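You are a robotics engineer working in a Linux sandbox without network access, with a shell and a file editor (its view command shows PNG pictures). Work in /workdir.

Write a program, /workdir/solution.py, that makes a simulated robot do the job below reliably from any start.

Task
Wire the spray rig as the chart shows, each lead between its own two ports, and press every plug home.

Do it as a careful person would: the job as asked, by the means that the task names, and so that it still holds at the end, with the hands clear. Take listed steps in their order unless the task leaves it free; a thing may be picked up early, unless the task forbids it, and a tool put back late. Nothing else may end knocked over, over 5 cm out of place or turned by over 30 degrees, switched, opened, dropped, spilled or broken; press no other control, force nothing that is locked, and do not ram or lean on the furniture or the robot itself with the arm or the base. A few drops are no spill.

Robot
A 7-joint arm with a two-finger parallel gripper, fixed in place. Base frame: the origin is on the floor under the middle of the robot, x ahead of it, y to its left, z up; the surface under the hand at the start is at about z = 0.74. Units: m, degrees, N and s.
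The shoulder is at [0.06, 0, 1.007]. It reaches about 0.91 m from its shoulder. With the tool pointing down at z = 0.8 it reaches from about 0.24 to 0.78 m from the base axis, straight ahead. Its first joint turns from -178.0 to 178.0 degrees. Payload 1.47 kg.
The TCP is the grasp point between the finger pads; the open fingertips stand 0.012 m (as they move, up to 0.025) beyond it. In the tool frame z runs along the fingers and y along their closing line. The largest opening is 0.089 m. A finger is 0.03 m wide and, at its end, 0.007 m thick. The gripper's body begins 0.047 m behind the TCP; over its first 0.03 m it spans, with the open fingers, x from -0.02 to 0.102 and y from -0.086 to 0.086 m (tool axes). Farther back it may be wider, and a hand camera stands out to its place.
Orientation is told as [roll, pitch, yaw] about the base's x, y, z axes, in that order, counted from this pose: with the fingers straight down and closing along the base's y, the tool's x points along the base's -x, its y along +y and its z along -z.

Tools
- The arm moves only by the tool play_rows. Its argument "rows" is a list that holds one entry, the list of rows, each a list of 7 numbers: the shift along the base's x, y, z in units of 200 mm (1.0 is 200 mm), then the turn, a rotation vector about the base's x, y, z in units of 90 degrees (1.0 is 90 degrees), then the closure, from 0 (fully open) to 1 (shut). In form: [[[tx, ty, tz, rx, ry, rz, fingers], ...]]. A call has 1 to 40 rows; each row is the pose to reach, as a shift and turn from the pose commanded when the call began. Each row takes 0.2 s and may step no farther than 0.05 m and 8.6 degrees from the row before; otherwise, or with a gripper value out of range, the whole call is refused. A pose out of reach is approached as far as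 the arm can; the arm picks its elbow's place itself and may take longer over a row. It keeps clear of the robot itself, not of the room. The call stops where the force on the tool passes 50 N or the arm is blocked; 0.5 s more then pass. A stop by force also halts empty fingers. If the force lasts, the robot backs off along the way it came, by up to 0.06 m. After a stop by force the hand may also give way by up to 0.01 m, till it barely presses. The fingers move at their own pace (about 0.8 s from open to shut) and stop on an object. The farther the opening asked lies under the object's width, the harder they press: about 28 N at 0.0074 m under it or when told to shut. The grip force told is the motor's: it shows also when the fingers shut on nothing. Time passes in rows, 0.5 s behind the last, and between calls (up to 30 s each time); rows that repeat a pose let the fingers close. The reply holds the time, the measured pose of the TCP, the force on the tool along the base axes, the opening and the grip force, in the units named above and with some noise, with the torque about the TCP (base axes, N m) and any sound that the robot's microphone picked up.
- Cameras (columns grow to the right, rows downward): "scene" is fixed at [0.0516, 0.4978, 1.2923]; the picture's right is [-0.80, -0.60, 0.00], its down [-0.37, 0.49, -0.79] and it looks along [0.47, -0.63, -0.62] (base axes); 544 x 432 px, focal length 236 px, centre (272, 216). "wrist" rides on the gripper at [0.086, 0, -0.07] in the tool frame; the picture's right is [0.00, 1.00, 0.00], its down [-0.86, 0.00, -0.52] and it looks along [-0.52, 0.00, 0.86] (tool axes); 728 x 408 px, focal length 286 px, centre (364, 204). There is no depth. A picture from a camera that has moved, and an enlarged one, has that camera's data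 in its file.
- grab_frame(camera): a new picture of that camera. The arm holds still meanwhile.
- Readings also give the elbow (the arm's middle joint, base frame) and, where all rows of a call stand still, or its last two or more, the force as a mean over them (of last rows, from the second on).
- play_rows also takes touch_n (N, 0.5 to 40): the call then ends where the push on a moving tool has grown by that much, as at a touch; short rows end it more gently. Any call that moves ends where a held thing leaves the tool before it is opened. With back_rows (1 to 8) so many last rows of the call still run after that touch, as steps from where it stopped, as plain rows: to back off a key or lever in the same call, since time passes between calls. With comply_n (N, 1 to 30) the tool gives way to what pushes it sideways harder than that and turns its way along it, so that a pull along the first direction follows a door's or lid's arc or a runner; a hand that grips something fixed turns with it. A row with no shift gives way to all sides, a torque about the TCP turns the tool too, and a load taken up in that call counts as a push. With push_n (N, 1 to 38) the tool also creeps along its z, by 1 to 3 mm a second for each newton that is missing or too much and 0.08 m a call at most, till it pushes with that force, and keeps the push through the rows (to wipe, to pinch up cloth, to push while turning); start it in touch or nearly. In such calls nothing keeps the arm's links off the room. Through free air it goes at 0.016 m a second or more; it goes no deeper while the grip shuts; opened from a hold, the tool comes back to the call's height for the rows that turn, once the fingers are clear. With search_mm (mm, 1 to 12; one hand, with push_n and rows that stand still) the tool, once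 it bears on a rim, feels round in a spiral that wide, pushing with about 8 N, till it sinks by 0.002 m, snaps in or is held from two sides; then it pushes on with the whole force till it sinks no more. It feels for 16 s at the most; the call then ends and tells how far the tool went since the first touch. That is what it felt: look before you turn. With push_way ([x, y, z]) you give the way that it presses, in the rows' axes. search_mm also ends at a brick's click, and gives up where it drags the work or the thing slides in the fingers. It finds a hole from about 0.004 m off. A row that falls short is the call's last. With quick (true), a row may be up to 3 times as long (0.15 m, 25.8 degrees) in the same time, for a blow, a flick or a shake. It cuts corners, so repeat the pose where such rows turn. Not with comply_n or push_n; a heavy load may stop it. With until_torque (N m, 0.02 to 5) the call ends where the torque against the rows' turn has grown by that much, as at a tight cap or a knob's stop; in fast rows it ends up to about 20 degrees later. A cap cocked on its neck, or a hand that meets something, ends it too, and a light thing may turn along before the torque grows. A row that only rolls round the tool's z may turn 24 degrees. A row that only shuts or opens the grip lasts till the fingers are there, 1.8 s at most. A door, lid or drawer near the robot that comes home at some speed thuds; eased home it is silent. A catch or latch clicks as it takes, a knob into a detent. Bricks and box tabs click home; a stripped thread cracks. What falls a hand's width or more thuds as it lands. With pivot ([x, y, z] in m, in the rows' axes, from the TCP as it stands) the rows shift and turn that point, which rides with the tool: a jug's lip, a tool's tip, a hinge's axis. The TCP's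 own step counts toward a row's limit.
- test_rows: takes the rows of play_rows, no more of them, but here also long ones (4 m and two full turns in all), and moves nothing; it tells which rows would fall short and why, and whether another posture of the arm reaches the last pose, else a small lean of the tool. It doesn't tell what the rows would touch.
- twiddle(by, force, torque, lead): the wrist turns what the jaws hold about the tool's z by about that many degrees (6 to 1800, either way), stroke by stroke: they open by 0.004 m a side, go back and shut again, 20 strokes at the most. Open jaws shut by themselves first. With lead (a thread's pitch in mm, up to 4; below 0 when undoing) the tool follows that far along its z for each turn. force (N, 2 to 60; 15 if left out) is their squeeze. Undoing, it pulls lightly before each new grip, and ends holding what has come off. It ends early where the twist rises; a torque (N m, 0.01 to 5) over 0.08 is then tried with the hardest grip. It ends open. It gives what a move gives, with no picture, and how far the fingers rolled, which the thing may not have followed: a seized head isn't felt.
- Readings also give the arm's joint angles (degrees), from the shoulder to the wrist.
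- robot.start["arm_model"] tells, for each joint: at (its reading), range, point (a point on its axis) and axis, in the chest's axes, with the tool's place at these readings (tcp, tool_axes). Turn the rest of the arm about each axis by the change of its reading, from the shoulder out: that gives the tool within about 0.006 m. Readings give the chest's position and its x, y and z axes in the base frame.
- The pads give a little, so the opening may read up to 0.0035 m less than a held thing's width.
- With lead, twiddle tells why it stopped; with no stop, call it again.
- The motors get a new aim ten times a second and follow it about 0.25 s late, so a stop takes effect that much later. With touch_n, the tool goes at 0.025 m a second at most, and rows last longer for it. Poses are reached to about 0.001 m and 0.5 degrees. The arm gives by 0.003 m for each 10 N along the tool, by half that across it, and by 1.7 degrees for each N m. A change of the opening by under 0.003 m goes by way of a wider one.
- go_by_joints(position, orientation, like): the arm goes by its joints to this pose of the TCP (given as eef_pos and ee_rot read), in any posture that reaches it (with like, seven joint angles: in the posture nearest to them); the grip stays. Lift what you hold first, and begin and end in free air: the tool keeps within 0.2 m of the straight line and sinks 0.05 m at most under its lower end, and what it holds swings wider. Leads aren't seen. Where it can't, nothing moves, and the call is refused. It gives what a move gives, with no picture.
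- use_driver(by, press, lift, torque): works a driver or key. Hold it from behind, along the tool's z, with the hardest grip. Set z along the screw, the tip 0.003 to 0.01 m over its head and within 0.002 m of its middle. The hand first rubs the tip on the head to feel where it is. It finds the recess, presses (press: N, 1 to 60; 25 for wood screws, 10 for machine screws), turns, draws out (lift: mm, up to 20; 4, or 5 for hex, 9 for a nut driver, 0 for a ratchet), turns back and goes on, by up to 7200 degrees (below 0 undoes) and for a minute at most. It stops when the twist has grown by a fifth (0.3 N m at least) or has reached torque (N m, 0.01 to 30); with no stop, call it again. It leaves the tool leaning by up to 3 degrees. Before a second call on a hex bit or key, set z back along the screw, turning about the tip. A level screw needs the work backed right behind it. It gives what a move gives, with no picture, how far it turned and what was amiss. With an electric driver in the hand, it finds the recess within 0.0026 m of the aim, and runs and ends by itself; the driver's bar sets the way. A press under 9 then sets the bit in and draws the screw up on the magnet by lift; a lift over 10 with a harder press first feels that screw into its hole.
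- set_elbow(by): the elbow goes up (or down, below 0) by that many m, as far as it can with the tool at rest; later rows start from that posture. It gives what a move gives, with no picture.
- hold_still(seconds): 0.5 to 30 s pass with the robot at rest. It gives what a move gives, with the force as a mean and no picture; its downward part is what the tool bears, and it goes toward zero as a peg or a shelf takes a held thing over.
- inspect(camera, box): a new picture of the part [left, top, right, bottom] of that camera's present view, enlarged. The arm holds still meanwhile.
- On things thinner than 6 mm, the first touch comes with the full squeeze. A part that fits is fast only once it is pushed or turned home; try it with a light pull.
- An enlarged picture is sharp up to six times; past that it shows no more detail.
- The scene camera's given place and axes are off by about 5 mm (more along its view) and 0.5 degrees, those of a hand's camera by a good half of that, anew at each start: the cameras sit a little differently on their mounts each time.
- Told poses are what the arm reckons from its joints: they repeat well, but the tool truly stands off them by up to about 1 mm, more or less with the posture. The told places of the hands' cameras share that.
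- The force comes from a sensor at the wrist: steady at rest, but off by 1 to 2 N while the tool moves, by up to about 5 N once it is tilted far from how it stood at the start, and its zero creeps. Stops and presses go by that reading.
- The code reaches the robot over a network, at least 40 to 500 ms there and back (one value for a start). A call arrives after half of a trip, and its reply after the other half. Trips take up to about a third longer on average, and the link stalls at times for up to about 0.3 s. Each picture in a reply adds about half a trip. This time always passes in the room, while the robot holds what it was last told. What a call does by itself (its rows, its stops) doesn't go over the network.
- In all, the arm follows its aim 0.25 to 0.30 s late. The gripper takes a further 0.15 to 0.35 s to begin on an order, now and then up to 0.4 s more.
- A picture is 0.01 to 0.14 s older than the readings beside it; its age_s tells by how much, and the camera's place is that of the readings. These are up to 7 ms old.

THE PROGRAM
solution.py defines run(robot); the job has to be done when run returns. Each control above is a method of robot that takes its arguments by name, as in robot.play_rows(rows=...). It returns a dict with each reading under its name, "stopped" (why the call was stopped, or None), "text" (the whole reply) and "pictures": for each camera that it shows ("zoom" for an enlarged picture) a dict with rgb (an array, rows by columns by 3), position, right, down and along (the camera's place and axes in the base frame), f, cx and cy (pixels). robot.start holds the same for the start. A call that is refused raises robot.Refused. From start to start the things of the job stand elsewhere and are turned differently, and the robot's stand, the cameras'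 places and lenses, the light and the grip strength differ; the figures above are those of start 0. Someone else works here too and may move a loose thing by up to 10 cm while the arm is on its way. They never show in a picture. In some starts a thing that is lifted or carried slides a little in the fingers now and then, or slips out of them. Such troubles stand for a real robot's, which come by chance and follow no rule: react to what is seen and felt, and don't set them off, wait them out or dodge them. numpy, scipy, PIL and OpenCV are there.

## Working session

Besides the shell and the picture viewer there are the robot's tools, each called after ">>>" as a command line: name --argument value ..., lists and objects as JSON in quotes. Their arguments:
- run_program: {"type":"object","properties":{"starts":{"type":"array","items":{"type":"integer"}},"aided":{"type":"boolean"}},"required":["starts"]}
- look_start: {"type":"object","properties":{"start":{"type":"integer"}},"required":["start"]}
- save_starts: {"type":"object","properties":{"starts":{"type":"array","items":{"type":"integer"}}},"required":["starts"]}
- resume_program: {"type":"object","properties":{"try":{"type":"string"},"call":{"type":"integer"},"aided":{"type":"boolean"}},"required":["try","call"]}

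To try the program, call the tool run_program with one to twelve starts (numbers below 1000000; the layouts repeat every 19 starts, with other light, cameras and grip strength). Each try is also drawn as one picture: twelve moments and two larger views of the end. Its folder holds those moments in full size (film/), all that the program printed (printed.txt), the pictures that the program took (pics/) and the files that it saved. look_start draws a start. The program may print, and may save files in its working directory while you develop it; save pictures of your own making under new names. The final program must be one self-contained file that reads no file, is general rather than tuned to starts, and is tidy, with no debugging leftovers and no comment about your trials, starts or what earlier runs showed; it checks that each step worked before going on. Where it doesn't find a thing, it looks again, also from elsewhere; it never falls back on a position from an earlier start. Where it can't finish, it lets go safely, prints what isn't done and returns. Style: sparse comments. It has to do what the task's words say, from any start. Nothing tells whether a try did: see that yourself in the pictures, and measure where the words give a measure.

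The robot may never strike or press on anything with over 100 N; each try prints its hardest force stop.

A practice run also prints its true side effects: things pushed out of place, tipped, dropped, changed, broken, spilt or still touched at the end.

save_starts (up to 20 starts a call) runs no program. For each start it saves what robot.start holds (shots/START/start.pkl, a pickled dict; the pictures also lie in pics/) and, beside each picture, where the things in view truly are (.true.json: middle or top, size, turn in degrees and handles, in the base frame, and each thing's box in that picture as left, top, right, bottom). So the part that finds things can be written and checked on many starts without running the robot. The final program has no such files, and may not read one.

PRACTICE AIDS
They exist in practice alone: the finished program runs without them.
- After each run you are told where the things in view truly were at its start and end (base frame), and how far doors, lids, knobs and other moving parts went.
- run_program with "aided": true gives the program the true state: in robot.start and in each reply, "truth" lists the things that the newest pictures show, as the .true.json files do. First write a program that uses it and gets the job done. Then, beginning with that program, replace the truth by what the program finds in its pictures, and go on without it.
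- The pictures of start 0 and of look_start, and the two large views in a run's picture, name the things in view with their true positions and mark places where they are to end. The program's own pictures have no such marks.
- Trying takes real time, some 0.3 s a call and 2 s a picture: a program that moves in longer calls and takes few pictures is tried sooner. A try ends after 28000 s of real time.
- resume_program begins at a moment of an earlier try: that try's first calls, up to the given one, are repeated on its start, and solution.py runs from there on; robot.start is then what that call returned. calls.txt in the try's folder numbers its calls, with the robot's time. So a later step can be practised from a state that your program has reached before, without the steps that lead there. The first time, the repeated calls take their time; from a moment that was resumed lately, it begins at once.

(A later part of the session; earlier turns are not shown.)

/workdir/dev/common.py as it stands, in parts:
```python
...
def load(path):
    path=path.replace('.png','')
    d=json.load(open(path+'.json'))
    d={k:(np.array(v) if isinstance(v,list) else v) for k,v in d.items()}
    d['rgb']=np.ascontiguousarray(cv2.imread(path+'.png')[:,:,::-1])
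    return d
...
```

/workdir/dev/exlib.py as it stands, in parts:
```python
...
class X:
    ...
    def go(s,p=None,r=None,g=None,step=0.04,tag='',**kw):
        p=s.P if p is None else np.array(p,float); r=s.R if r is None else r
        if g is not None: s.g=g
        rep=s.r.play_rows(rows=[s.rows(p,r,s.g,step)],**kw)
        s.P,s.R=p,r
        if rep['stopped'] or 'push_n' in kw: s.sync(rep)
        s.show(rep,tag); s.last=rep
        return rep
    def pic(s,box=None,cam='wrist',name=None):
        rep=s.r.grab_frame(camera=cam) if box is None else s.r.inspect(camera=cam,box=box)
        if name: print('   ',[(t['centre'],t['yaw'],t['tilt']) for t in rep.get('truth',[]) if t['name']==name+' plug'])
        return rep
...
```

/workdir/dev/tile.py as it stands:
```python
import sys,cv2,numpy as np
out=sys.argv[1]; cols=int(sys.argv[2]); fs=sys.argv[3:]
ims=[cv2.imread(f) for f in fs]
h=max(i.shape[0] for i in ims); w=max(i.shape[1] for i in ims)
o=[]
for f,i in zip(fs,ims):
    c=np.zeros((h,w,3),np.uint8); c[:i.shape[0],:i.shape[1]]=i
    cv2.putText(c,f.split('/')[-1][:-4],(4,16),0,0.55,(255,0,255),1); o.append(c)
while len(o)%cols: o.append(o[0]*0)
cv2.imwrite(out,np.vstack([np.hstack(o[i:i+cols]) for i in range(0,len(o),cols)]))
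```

```bash
cd /workdir; sed "s/'truth'.*//" runs/004_start0/printed.txt | cut -c1-420;  ls runs/004_start0/pics/*.png | wc -l;  python3 dev/tile.py dev/a.png 2 $(ls runs/004_start0/pics/*.png | grep -v 000_ | head -7 | tail -6);  python3 dev/tile.py dev/b.png 2 $(ls runs/004_start0/pics/*.png | grep -v 000_ | tail -5)
```

```text
 2.2 [0.3798, 0.0005, 0.7995] [0.0, 0.0, 0.0] F [0.1, -0.2, 0.3] M [0.03, 0.01, -0.01] w 0.0887 0.1 [76, -46, -82, 153, -61, 54, -135] None []
g0 3.2 [0.3802, 0.0005, 0.7744] [0.0, 0.0, 0.0] F [0.1, 0.0, 0.1] M [0.0, 0.01, 0.0] w 0.0887 0.0 [81, -44, -89, 153, -65, 50, -133] None []
touch 6.5 [0.3805, -0.0001, 0.7526] [0.0, -0.1, 0.0] F [0.1, -0.3, 0.7] M [0.0, 0.03, 0.0] w 0.0887 0.5 [86, -43, -97, 153, -70, 47, -131] stopped in row 14: the force on the tool changed by as much as was asked; the commanded pose now lies on the row's line, as far along as the tool got ["stopped in row 14: the force on the tool changed by as much as was asked; the commanded pose now lies on the row's line, as far a
zero 7.5 [0.3804, 0.0, 0.7526] [0.0, -0.1, 0.0] F [0.3, 0.0, 0.3] M [0.01, 0.02, 0.0] w 0.0887 0.2 [86, -43, -97, 153, -70, 47, -131] None ['mean force: [0.27, -0.17, 0.28]']
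g0.5 9.1 [0.3792, 0.0006, 0.775] [-0.1, -0.2, 0.0] F [0.1, 0.0, 0.0] M [0.01, 0.02, 0.0] w 0.0445 0.0 [80, -44, -89, 154, -65, 49, -133] None []
touch 11.2 [0.3795, 0.0006, 0.764] [-0.1, -0.2, 0.0] F [0.2, -0.1, 0.6] M [0.01, 0.02, -0.01] w 0.0445 0.1 [83, -43, -93, 154, -67, 48, -132] stopped in row 8: the force on the tool changed by as much as was asked; the commanded pose now lies on the row's line, as far along as the tool got ["stopped in row 8: the force on the tool changed by as much as was asked; the commanded pose now lies on the row's line, as far 
zero 12.2 [0.3793, 0.0007, 0.764] [0.0, -0.2, 0.0] F [0.1, -0.1, 0.5] M [0.02, 0.01, 0.0] w 0.0445 0.1 [83, -43, -93, 154, -67, 48, -132] None ['mean force: [0.14, -0.14, 0.55]']
g0.65 13.8 [0.3801, -0.0006, 0.7749] [-0.1, -0.2, 0.0] F [0.0, 0.0, 0.0] M [-0.01, 0.0, 0.0] w 0.0313 0.1 [80, -43, -89, 154, -65, 49, -133] None []
touch 15.8 [0.3801, -0.0004, 0.7653] [0.0, -0.2, 0.0] F [0.1, -0.1, 0.5] M [0.01, -0.02, 0.0] w 0.0313 0.0 [83, -43, -92, 153, -67, 48, -132] stopped in row 7: the force on the tool changed by as much as was asked; the commanded pose now lies on the row's line, as far along as the tool got ["stopped in row 7: the force on the tool changed by as much as was asked; the commanded pose now lies on the row's line, as far 
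zero 16.8 [0.3799, -0.0003, 0.7653] [0.0, -0.2, 0.0] F [0.1, 0.0, 0.5] M [-0.01, 0.0, 0.0] w 0.0313 0.0 [83, -43, -92, 153, -67, 48, -132] None ['mean force: [0.14, -0.06, 0.5]']
g0.8 18.4 [0.3802, -0.0002, 0.7746] [0.0, -0.2, 0.0] F [0.1, 0.0, -0.1] M [0.0, 0.02, -0.01] w 0.0173 0.1 [80, -43, -89, 154, -65, 49, -133] None []
touch 20.3 [0.3804, -0.0, 0.7657] [0.0, -0.2, 0.0] F [0.3, 0.1, 0.7] M [-0.02, 0.04, 0.0] w 0.0173 0.0 [83, -43, -92, 153, -67, 48, -133] stopped in row 7: the force on the tool changed by as much as was asked; the commanded pose now lies on the row's line, as far along as the tool got ["stopped in row 7: the force on the tool changed by as much as was asked; the commanded pose now lies on the row's line, as far alon
zero 21.3 [0.3803, -0.0, 0.7657] [0.0, -0.2, 0.0] F [0.3, 0.1, 0.3] M [-0.03, 0.04, 0.0] w 0.0173 0.0 [83, -43, -92, 154, -67, 48, -133] None ['mean force: [0.3, 0.05, 0.44]']
g1 22.3 [0.3795, 0.0006, 0.775] [0.0, -0.2, 0.0] F [0.0, 0.0, 0.0] M [-0.02, 0.0, 0.0] w 0.0 21.0 [80, -43, -89, 154, -65, 49, -133] None []
touch 24.4 [0.3799, 0.0004, 0.7648] [0.0, -0.2, 0.0] F [0.3, -0.2, 0.6] M [0.01, 0.01, 0.0] w 0.0 21.5 [83, -43, -93, 154, -67, 47, -132] stopped in row 8: the force on the tool changed by as much as was asked; the commanded pose now lies on the row's line, as far along as the tool got ["stopped in row 8: the force on the tool changed by as much as was asked; the commanded pose now lies on the row's line, as far alon
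zero 25.4 [0.3798, 0.0005, 0.7648] [0.0, -0.2, 0.0] F [0.1, -0.4, 0.7] M [0.02, 0.02, 0.0] w 0.0 21.1 [83, -43, -93, 154, -67, 47, -132] None ['mean force: [0.21, -0.35, 0.63]']
 26.6 [0.38, -0.0004, 0.8198] [0.1, 0.1, 0.0] F [0.0, -0.1, 0.2] M [0.02, 0.01, -0.01] w 0.034 0.1 [73, -46, -76, 153, -57, 57, -138] None []
 29.4 [0.561, -0.0406, 0.8195] [0.0, 0.4, -75.1] F [0.0, -0.1, 0.0] M [0.01, 0.01, 0.0] w 0.034 0.0 [115, -38, -114, 117, -43, 53, -79] None []
    [([0.562, -0.044, 0.747], 95.0, 90), ([0.608, -0.031, 0.747], 105.0, 90)]
 31.1 [0.5607, -0.0408, 0.7667] [0.0, 0.4, -75.1] F [0.1, -0.2, 0.3] M [0.02, 0.01, 0.0] w 0.034 0.0 [120, -43, -121, 117, -50, 49, -75] None []
    [([0.562, -0.044, 0.747], 95.0, 90), ([0.608, -0.031, 0.747], 105.0, 90)]
 32.9 [0.5608, -0.0407, 0.7667] [0.0, 0.4, -75.1] F [0.0, -0.2, 0.1] M [0.02, 0.01, 0.0] w 0.015 28.0 [120, -43, -121, 117, -50, 49, -75] None ['mean force: [-0.02, -0.15, 0.29]']
    [([0.561, -0.044, 0.748], 44.0, 90), ([0.608, -0.031, 0.747], 105.0, 90)]
 34.2 [0.5603, -0.0401, 0.8273] [0.0, 0.4, -75.1] F [0.3, -0.1, 0.0] M [0.02, 0.04, 0.0] w 0.015 27.3 [115, -37, -113, 117, -43, 54, -80] None []
    [([0.561, -0.043, 0.808], 45.0, 90), ([0.608, -0.031, 0.747], -40.0, 90)]
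 37.1 [0.6199, -0.0749, 0.8194] [0.0, 0.2, -0.2] F [-0.2, 0.0, -0.1] M [0.0, -0.04, -0.01] w 0.0153 27.9 [119, -55, -110, 100, -56, 67, -153] None []
 38.1 [0.6454, -0.0754, 0.7904] [0.0, 0.2, -0.3] F [-0.2, 0.0, -0.1] M [0.01, -0.03, 0.0] w 0.0153 27.8 [125, -59, -115, 93, -58, 66, -154] None []
    [([0.648, -0.076, 0.771], 143.0, 90), ([0.608, -0.031, 0.747], -168.0, 90)]
in 39.3 [0.6465, -0.0758, 0.7906] [0.0, 0.3, -0.3] F [-0.1, 0.0, 0.1] M [0.0, -0.02, -0.01] w 0.0153 27.7 [125, -59, -115, 93, -58, 66, -154] None []
in 40.3 [0.6487, -0.0753, 0.7905] [0.0, 0.3, -0.3] F [-0.1, 0.0, 0.1] M [0.0, -0.01, 0.0] w 0.0153 28.1 [125, -59, -115, 92, -58, 67, -154] None []
in 41.3 [0.6505, -0.0756, 0.7905] [0.0, 0.3, -0.3] F [-0.2, 0.1, -0.1] M [0.0, -0.02, 0.0] w 0.0153 27.8 [126, -60, -115, 92, -58, 67, -155] None []
in 42.4 [0.653, -0.0751, 0.7905] [0.0, 0.3, -0.3] F [0.0, 0.0, 0.0] M [0.02, 0.01, -0.01] w 0.0153 28.0 [126, -60, -115, 91, -58, 67, -155] None []
in 43.4 [0.6546, -0.0753, 0.7908] [0.0, 0.3, -0.3] F [-1.4, 0.1, 1.0] M [-0.05, -0.03, -0.01] w 0.0153 28.1 [126, -60, -115, 91, -58, 67, -155] None []
in 44.4 [0.6561, -0.0755, 0.7909] [0.0, 0.4, -0.3] F [-3.3, -0.4, 1.0] M [0.01, 0.0, -0.01] w 0.0153 27.8 [127, -60, -115, 90, -58, 67, -155] None []
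in 45.4 [0.6575, -0.0757, 0.7909] [0.0, 0.4, -0.2] F [-5.4, 0.4, 1.7] M [0.01, 0.05, 0.01] w 0.0153 28.3 [127, -60, -115, 90, -57, 68, -155] None []
in 46.4 [0.6584, -0.0756, 0.7912] [-0.1, 0.6, -0.3] F [-8.3, -0.4, 2.7] M [0.0, 0.04, -0.01] w 0.0153 27.6 [127, -60, -115, 89, -57, 68, -155] None []
in 47.4 [0.6592, -0.0754, 0.7911] [-0.1, 0.7, -0.3] F [-10.3, -0.5, 3.5] M [0.0, 0.08, -0.01] w 0.0153 28.2 [128, -61, -115, 89, -57, 68, -155] None []
in 48.4 [0.6618, -0.0754, 0.7912] [-0.1, 0.6, -0.3] F [-8.2, 0.2, 2.4] M [0.0, 0.07, 0.0] w 0.0153 28.1 [128, -61, -116, 88, -57, 68, -156] None []
in 49.4 [0.6633, -0.0758, 0.791] [-0.1, 0.7, -0.2] F [-9.9, 0.0, 3.4] M [0.02, 0.1, 0.02] w 0.015 27.5 [128, -61, -116, 87, -57, 69, -156] None ['heard: snap']
in 50.4 [0.6634, -0.0758, 0.7911] [-0.1, 0.9, -0.2] F [-14.5, 0.0, 5.1] M [0.02, 0.12, 0.03] w 0.015 28.2 [129, -61, -116, 87, -57, 69, -156] None []
    [([0.666, -0.076, 0.772], 35.0, 90), ([0.608, -0.031, 0.747], 151.0, 90)]
 52.4 [0.6634, -0.0759, 0.7911] [-0.1, 0.8, -0.2] F [0.2, 0.0, 0.1] M [0.0, 0.03, 0.0] w 0.0309 0.0 [128, -61, -116, 87, -57, 69, -156] None ['mean force: [-0.07, -0.02, 0.09]']
 53.6 [0.6588, -0.0753, 0.8508] [0.2, 0.4, -0.1] F [0.4, -0.2, 0.1] M [0.03, 0.05, 0.0] w 0.0309 0.1 [126, -57, -111, 87, -54, 74, -157] None []
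    [([0.666, -0.076, 0.772], 59.0, 90), ([0.608, -0.031, 0.747], 151.0, 90)]
{'stopped': None, 'text': 'would fall short: row 6, 7, 8, 9, 10 (row 6: joint 7 at its end (1 is at the shoulder); short by 0.019 m and 0.0 degrees; no clear posture reaches the last pose from here; it does with the tool turned by [-11.0, -11.0, 0.0] degrees about the base axes)', 'would fall short': 'row 6, 7, 8, 9, 10 (row 6: joint 7 at its end (1 is at the shoulder); short by 0.019 m and 0.0 degrees; no clear post
{'stopped': None, 'text': 'would fall short: row 1 (row 1: joint 7 at its end (1 is at the shoulder); short by 0.284 m and 0.0 degrees; no clear posture reaches the last pose from here)', 'would fall short': 'row 1 (row 1: joint 7 at its end (1 is at the shoulder); short by 0.284 m and 0.0 degrees; no clear posture reaches the last pose from here)', 
{'stopped': None, 'text': 'would fall short: row 1 (row 1: joint 7 at its end (1 is at the shoulder); short by 0.129 m and 63.0 degrees; another posture of the arm reaches the last pose)', 'would fall short': 'row 1 (row 1: joint 7 at its end (1 is at the shoulder); short by 0.129 m and 63.0 degrees; another posture of the arm reaches the last pose)', 
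{'stopped': None, 'text': 'every row is in reach', 'every row is in reach': '', 
 56.0 [0.4994, -0.0709, 0.9994] [0.0, 0.2, -0.1] F [0.0, 0.1, 0.2] M [-0.02, 0.0, -0.01] w 0.0887 0.0 [83, -40, -73, 115, -39, 81, -157] None []
    [([0.666, -0.076, 0.772], 59.0, 90), ([0.608, -0.031, 0.747], 151.0, 90)]
14
```

View /workdir/dev/a.png

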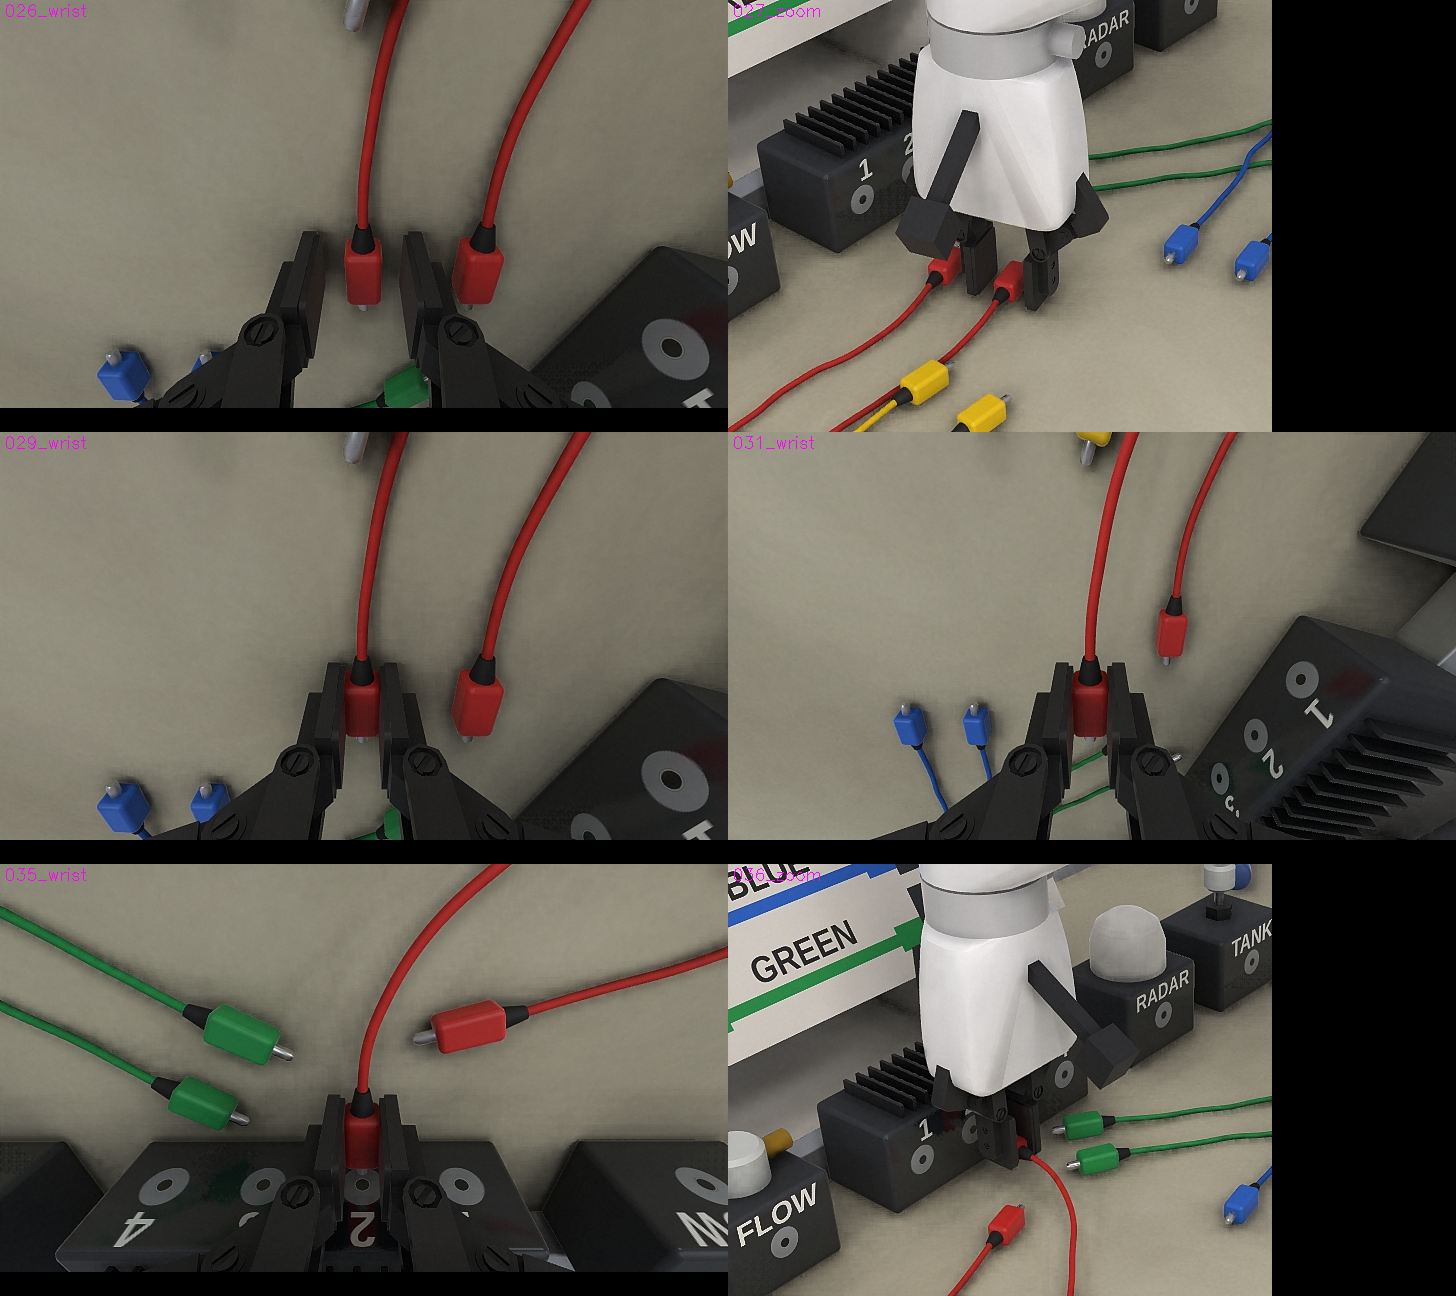

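View /workdir/dev/b.png

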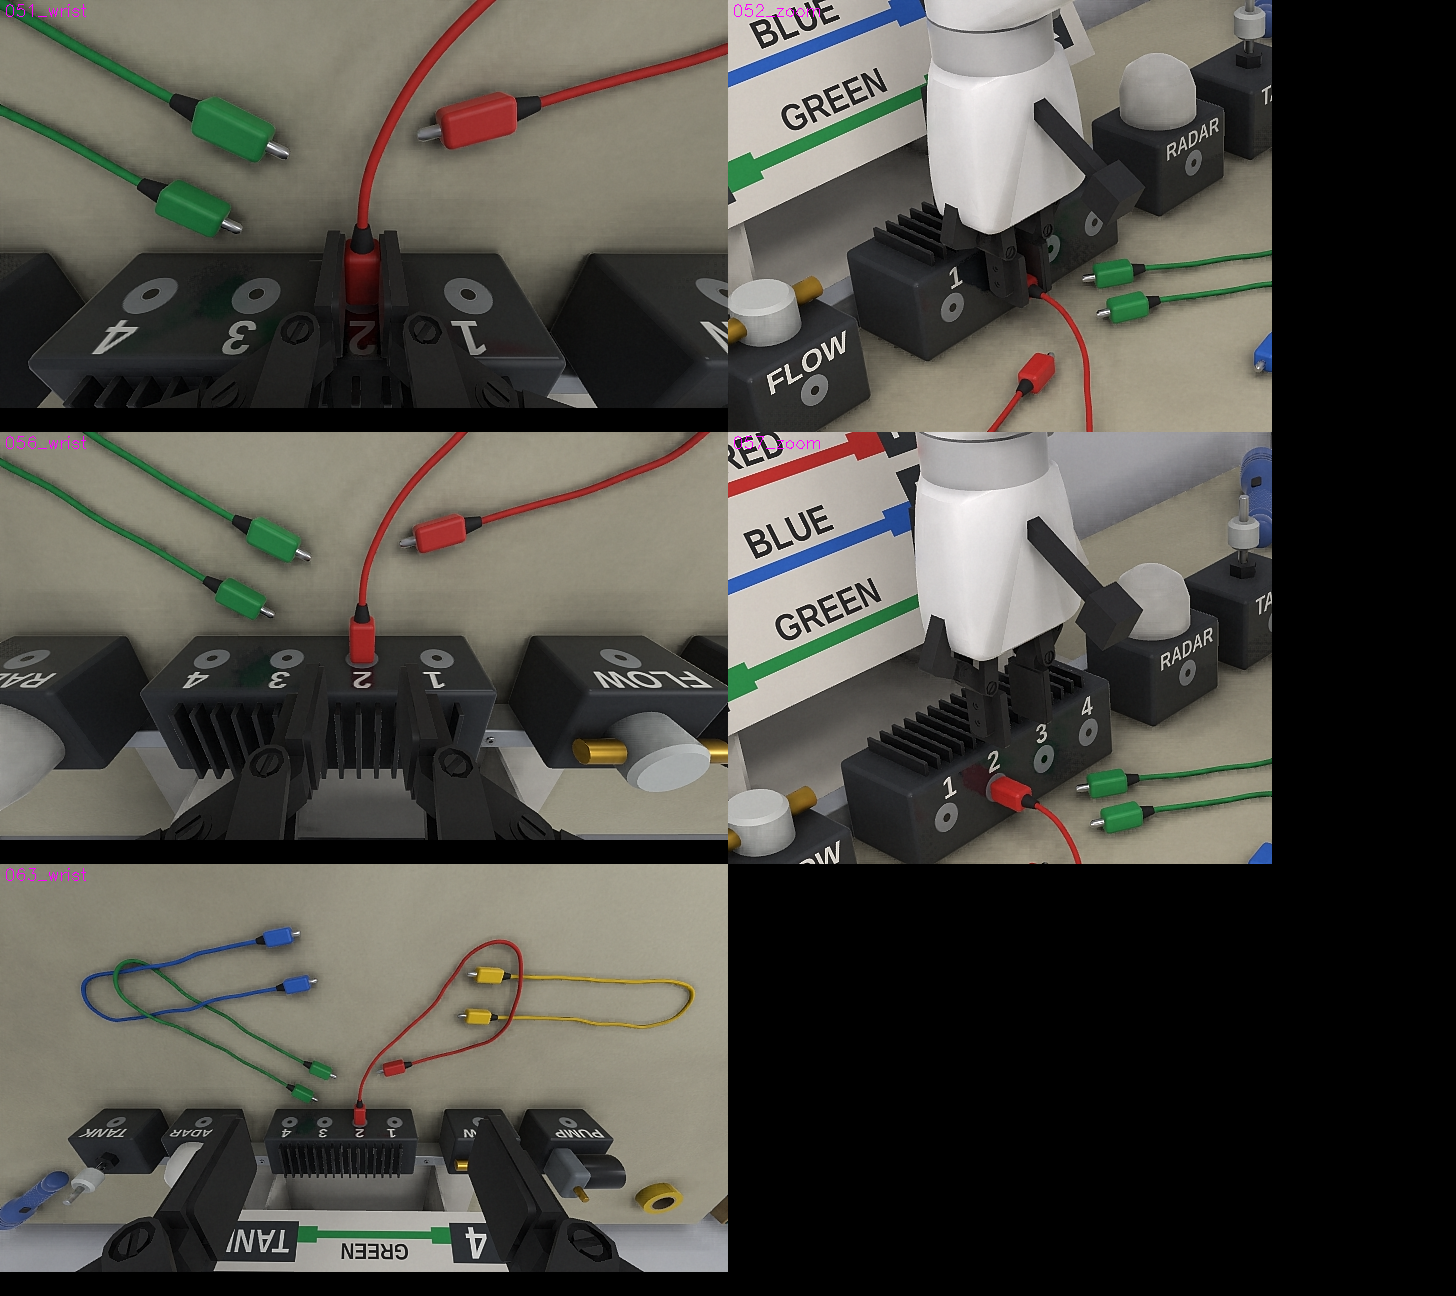

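```bash
cd /workdir/dev; cat > ik.py <<'E'
import pickle, numpy as np
from scipy.spatial.transform import Rotation as Rot
st=pickle.load(open('../shots/0/start.pkl','rb')); M=st['arm_model']; CH=np.array(st['chest position'])
at=np.radians(M['at']); lim=np.radians(M['range']); pts=np.array(M['point'])+CH; ax=np.array(M['axis']); ax/=np.linalg.norm(ax,axis=1)[:,None]
tcp=np.array(M['tcp'])+CH; TA=np.array(M['tool_axes']).T
K=[np.cross(np.eye(3),a) for a in ax]
def fk(q):
    R=np.eye(3);t=np.zeros(3);A=[];Pp=[]
    for i in range(7):
        A.append(R@ax[i]);Pp.append(R@pts[i]+t)
        d=q[i]-at[i]; r=np.eye(3)+np.sin(d)*K[i]+(1-np.cos(d))*K[i]@K[i]
        t=t+R@(pts[i]-r@pts[i]);R=R@r
    p=R@tcp+t;A=np.array(A)
    return p,R@TA,np.vstack([np.cross(A,p-np.array(Pp)).T,A.T*0.3])
def ik(p,R,q,lo,hi,n=80):
    q=q.copy()
    for i in range(n):
        a,B,J=fk(q);e=np.r_[p-a,0.3*Rot.from_matrix(R@B.T).as_rotvec()]
        if np.linalg.norm(e)<5e-4: return q
        w=np.ones(7)
        for k in range(2):
            Jw=J*w;dq=Jw.T@np.linalg.solve(Jw@Jw.T+2e-4*np.eye(6),e)
            w[((q<=lo)&(dq<0))|((q>=hi)&(dq>0))]=0
        q=np.clip(q+dq*min(1,0.3/np.abs(dq).max()),lo,hi)
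def tool(al,roll,yaw=0): return (Rot.from_euler('z',yaw,degrees=True)*Rot.from_euler('x',roll,degrees=True)*Rot.from_euler('y',-al,degrees=True)).as_matrix()@np.diag([-1,1,-1])
def ok(c,al,roll,br,yaw=0):
    R=tool(al,roll,yaw);p=np.array(c)-R@[-.004,0,.02]
    lo=lim[:,0]+.05;hi=lim[:,1]-.05; lo[3]=np.radians(35)
    if br>0: lo[6]=0
    else: hi[6]=0
    lo[5]=np.radians(5); lo[4]=-2.2;hi[4]=2.2
    az=np.degrees(np.arctan2(p[1],p[0]))
    for s in (0,):
        q=ik(p,R,np.radians([az,30,0,90,0,50,150*br]),lo,hi)
        if q is not None: return q
if __name__=='__main__':
  for nm,c,br in [('TANK',(.68,-.56),1),('TANK',(.68,-.61),1),('TANK',(.73,-.51),1),('TANK',(.68,-.41),1),('RADAR',(.68,-.44),-1),('RADAR',(.68,-.34),-1),('RADAR',(.73,-.29),-1),('1',(.68,-.175),-1),('2',(.68,-.225),-1),('2',(.73,-.175),-1),('FLOW',(.68,.14),1),('FLOW',(.73,.14),1),('PUMP',(.73,.26),-1)]:
    print(nm,c,br,' | '.join(f'a{al}: '+str([r for r in range(-50,51,10) if ok((c[0]-.014,c[1],.771),al,r,br) is not None]).replace(' ','') for al in (10,20,30)))
E
python3 ik.py
```

```text
TANK (0.68, -0.56) 1 a10: [-50,-40,-30] | a20: [-40,-30,-20] | a30: [-30,-20,-10]
TANK (0.68, -0.61) 1 a10: [-50] | a20: [-50,-40,-30] | a30: [-40,-30]
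TANK (0.73, -0.51) 1 a10: [-50,-40] | a20: [-50,-40,-30,-20] | a30: [-30,-20,-10]
TANK (0.68, -0.41) 1 a10: [-50,-40,-30,-20,-10,0,10] | a20: [-30,-20,-10,0,10,20] | a30: [-20,-10,0,10,20,30]
RADAR (0.68, -0.44) -1 a10: [-50,-40,-30] | a20: [-50,-40,-30] | a30: [-40,-30]
RADAR (0.68, -0.34) -1 a10: [-50,-40,-30,-20] | a20: [-50,-40,-30,-20,-10] | a30: [-50,-40,-30,-20,-10]
RADAR (0.73, -0.29) -1 a10: [-50,-40,-30,-20,-10] | a20: [-50,-40,-30,-20,-10] | a30: [-50,-40,-30,-20,-10,0]
1 (0.68, -0.175) -1 a10: [-50,-40,-30,-20,-10,0,10,20,30] | a20: [-50,-40,-30,-20,-10,0,10,20,30,40] | a30: [-50,-40,-30,-20,-10,0,10,20,30,40]
2 (0.68, -0.225) -1 a10: [-50,-40,-30,-20,-10,0,10] | a20: [-50,-40,-30,-20,-10,0,10,20] | a30: [-50,-40,-30,-20,-10,0,10,20]
2 (0.73, -0.175) -1 a10: [-50,-40,-30,-20,-10,0,10,20] | a20: [-50,-40,-30,-20,-10,0,10,20,30] | a30: [-50,-40,-30,-20,-10,0,10,20,30,40]
FLOW (0.68, 0.14) 1 a10: [-40,-30,-20,-10,0,10,20,30,40,50] | a20: [-40,-30,-20,-10,0,10,20,30,40,50] | a30: [-50,-40,-30,-20,-10,0,10,20,30,40,50]
FLOW (0.73, 0.14) 1 a10: [-30,-20,-10,0,10,20,30,40,50] | a20: [-40,-30,-20,-10,0,10,20,30,40,50] | a30: [-50,-40,-30,-20,-10,0,10,20,30,40,50]
PUMP (0.73, 0.26) -1 a10: [-30,-20,-10,0,10,20,30,40,50] | a20: [-40,-30,-20,-10,0,10,20,30,40,50] | a30: [-50,-40,-30,-20,-10,0,10,40,50]
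```

```bash
cd /workdir; cat dev/exlib.py - > solution.py <<'E'
def T(al,roll=0,yaw=0): return Rot.from_euler('z',yaw,degrees=True)*Rot.from_euler('x',roll,degrees=True)*Rot.from_euler('y',-al,degrees=True)
def run(robot):
    x=X(robot); L={}
    br=np.sign(robot.start['joint angles'][6])
    x.go([0.45,-0.1,1.05],T(25)); L['A']=x.pic()
    x.go([0.48,-0.13,0.97],T(62)); L['B']=r=x.pic()
    c=[t for t in r['truth'] if 'chart' in t['name']][0]['centre']
    xf,yc=c[0]-.199,c[1]-.016
    L['Bz']=x.pic([182,90,546,294])
    x.go([xf-.12,yc+.18,.86],T(35)); L['C']=x.pic()
    x.go([xf-.12,yc-.18,.86],T(35,-25)); L['D']=x.pic()
    x.go([xf-.08,yc,.85],T(25,0,45*br)); L['E']=x.pic()
    x.go([xf-.12,yc,.90],T(0,0,90*br)); L['F']=x.pic()
    x.go([xf-.14,yc,1.0],T(0)); L['G']=r=x.pic()
    for col in (('blue','green') if br>0 else ('red','yellow')):
        p=[t for t in r['truth'] if t['name']==col+' plug'][0]['centre']
        x.go([p[0],p[1]-.01*br,.83],T(22,0,90*br)); L[col]=x.pic()
    pickle.dump(L,open('log.pkl','wb'))
E
```

```text
(no output)
```

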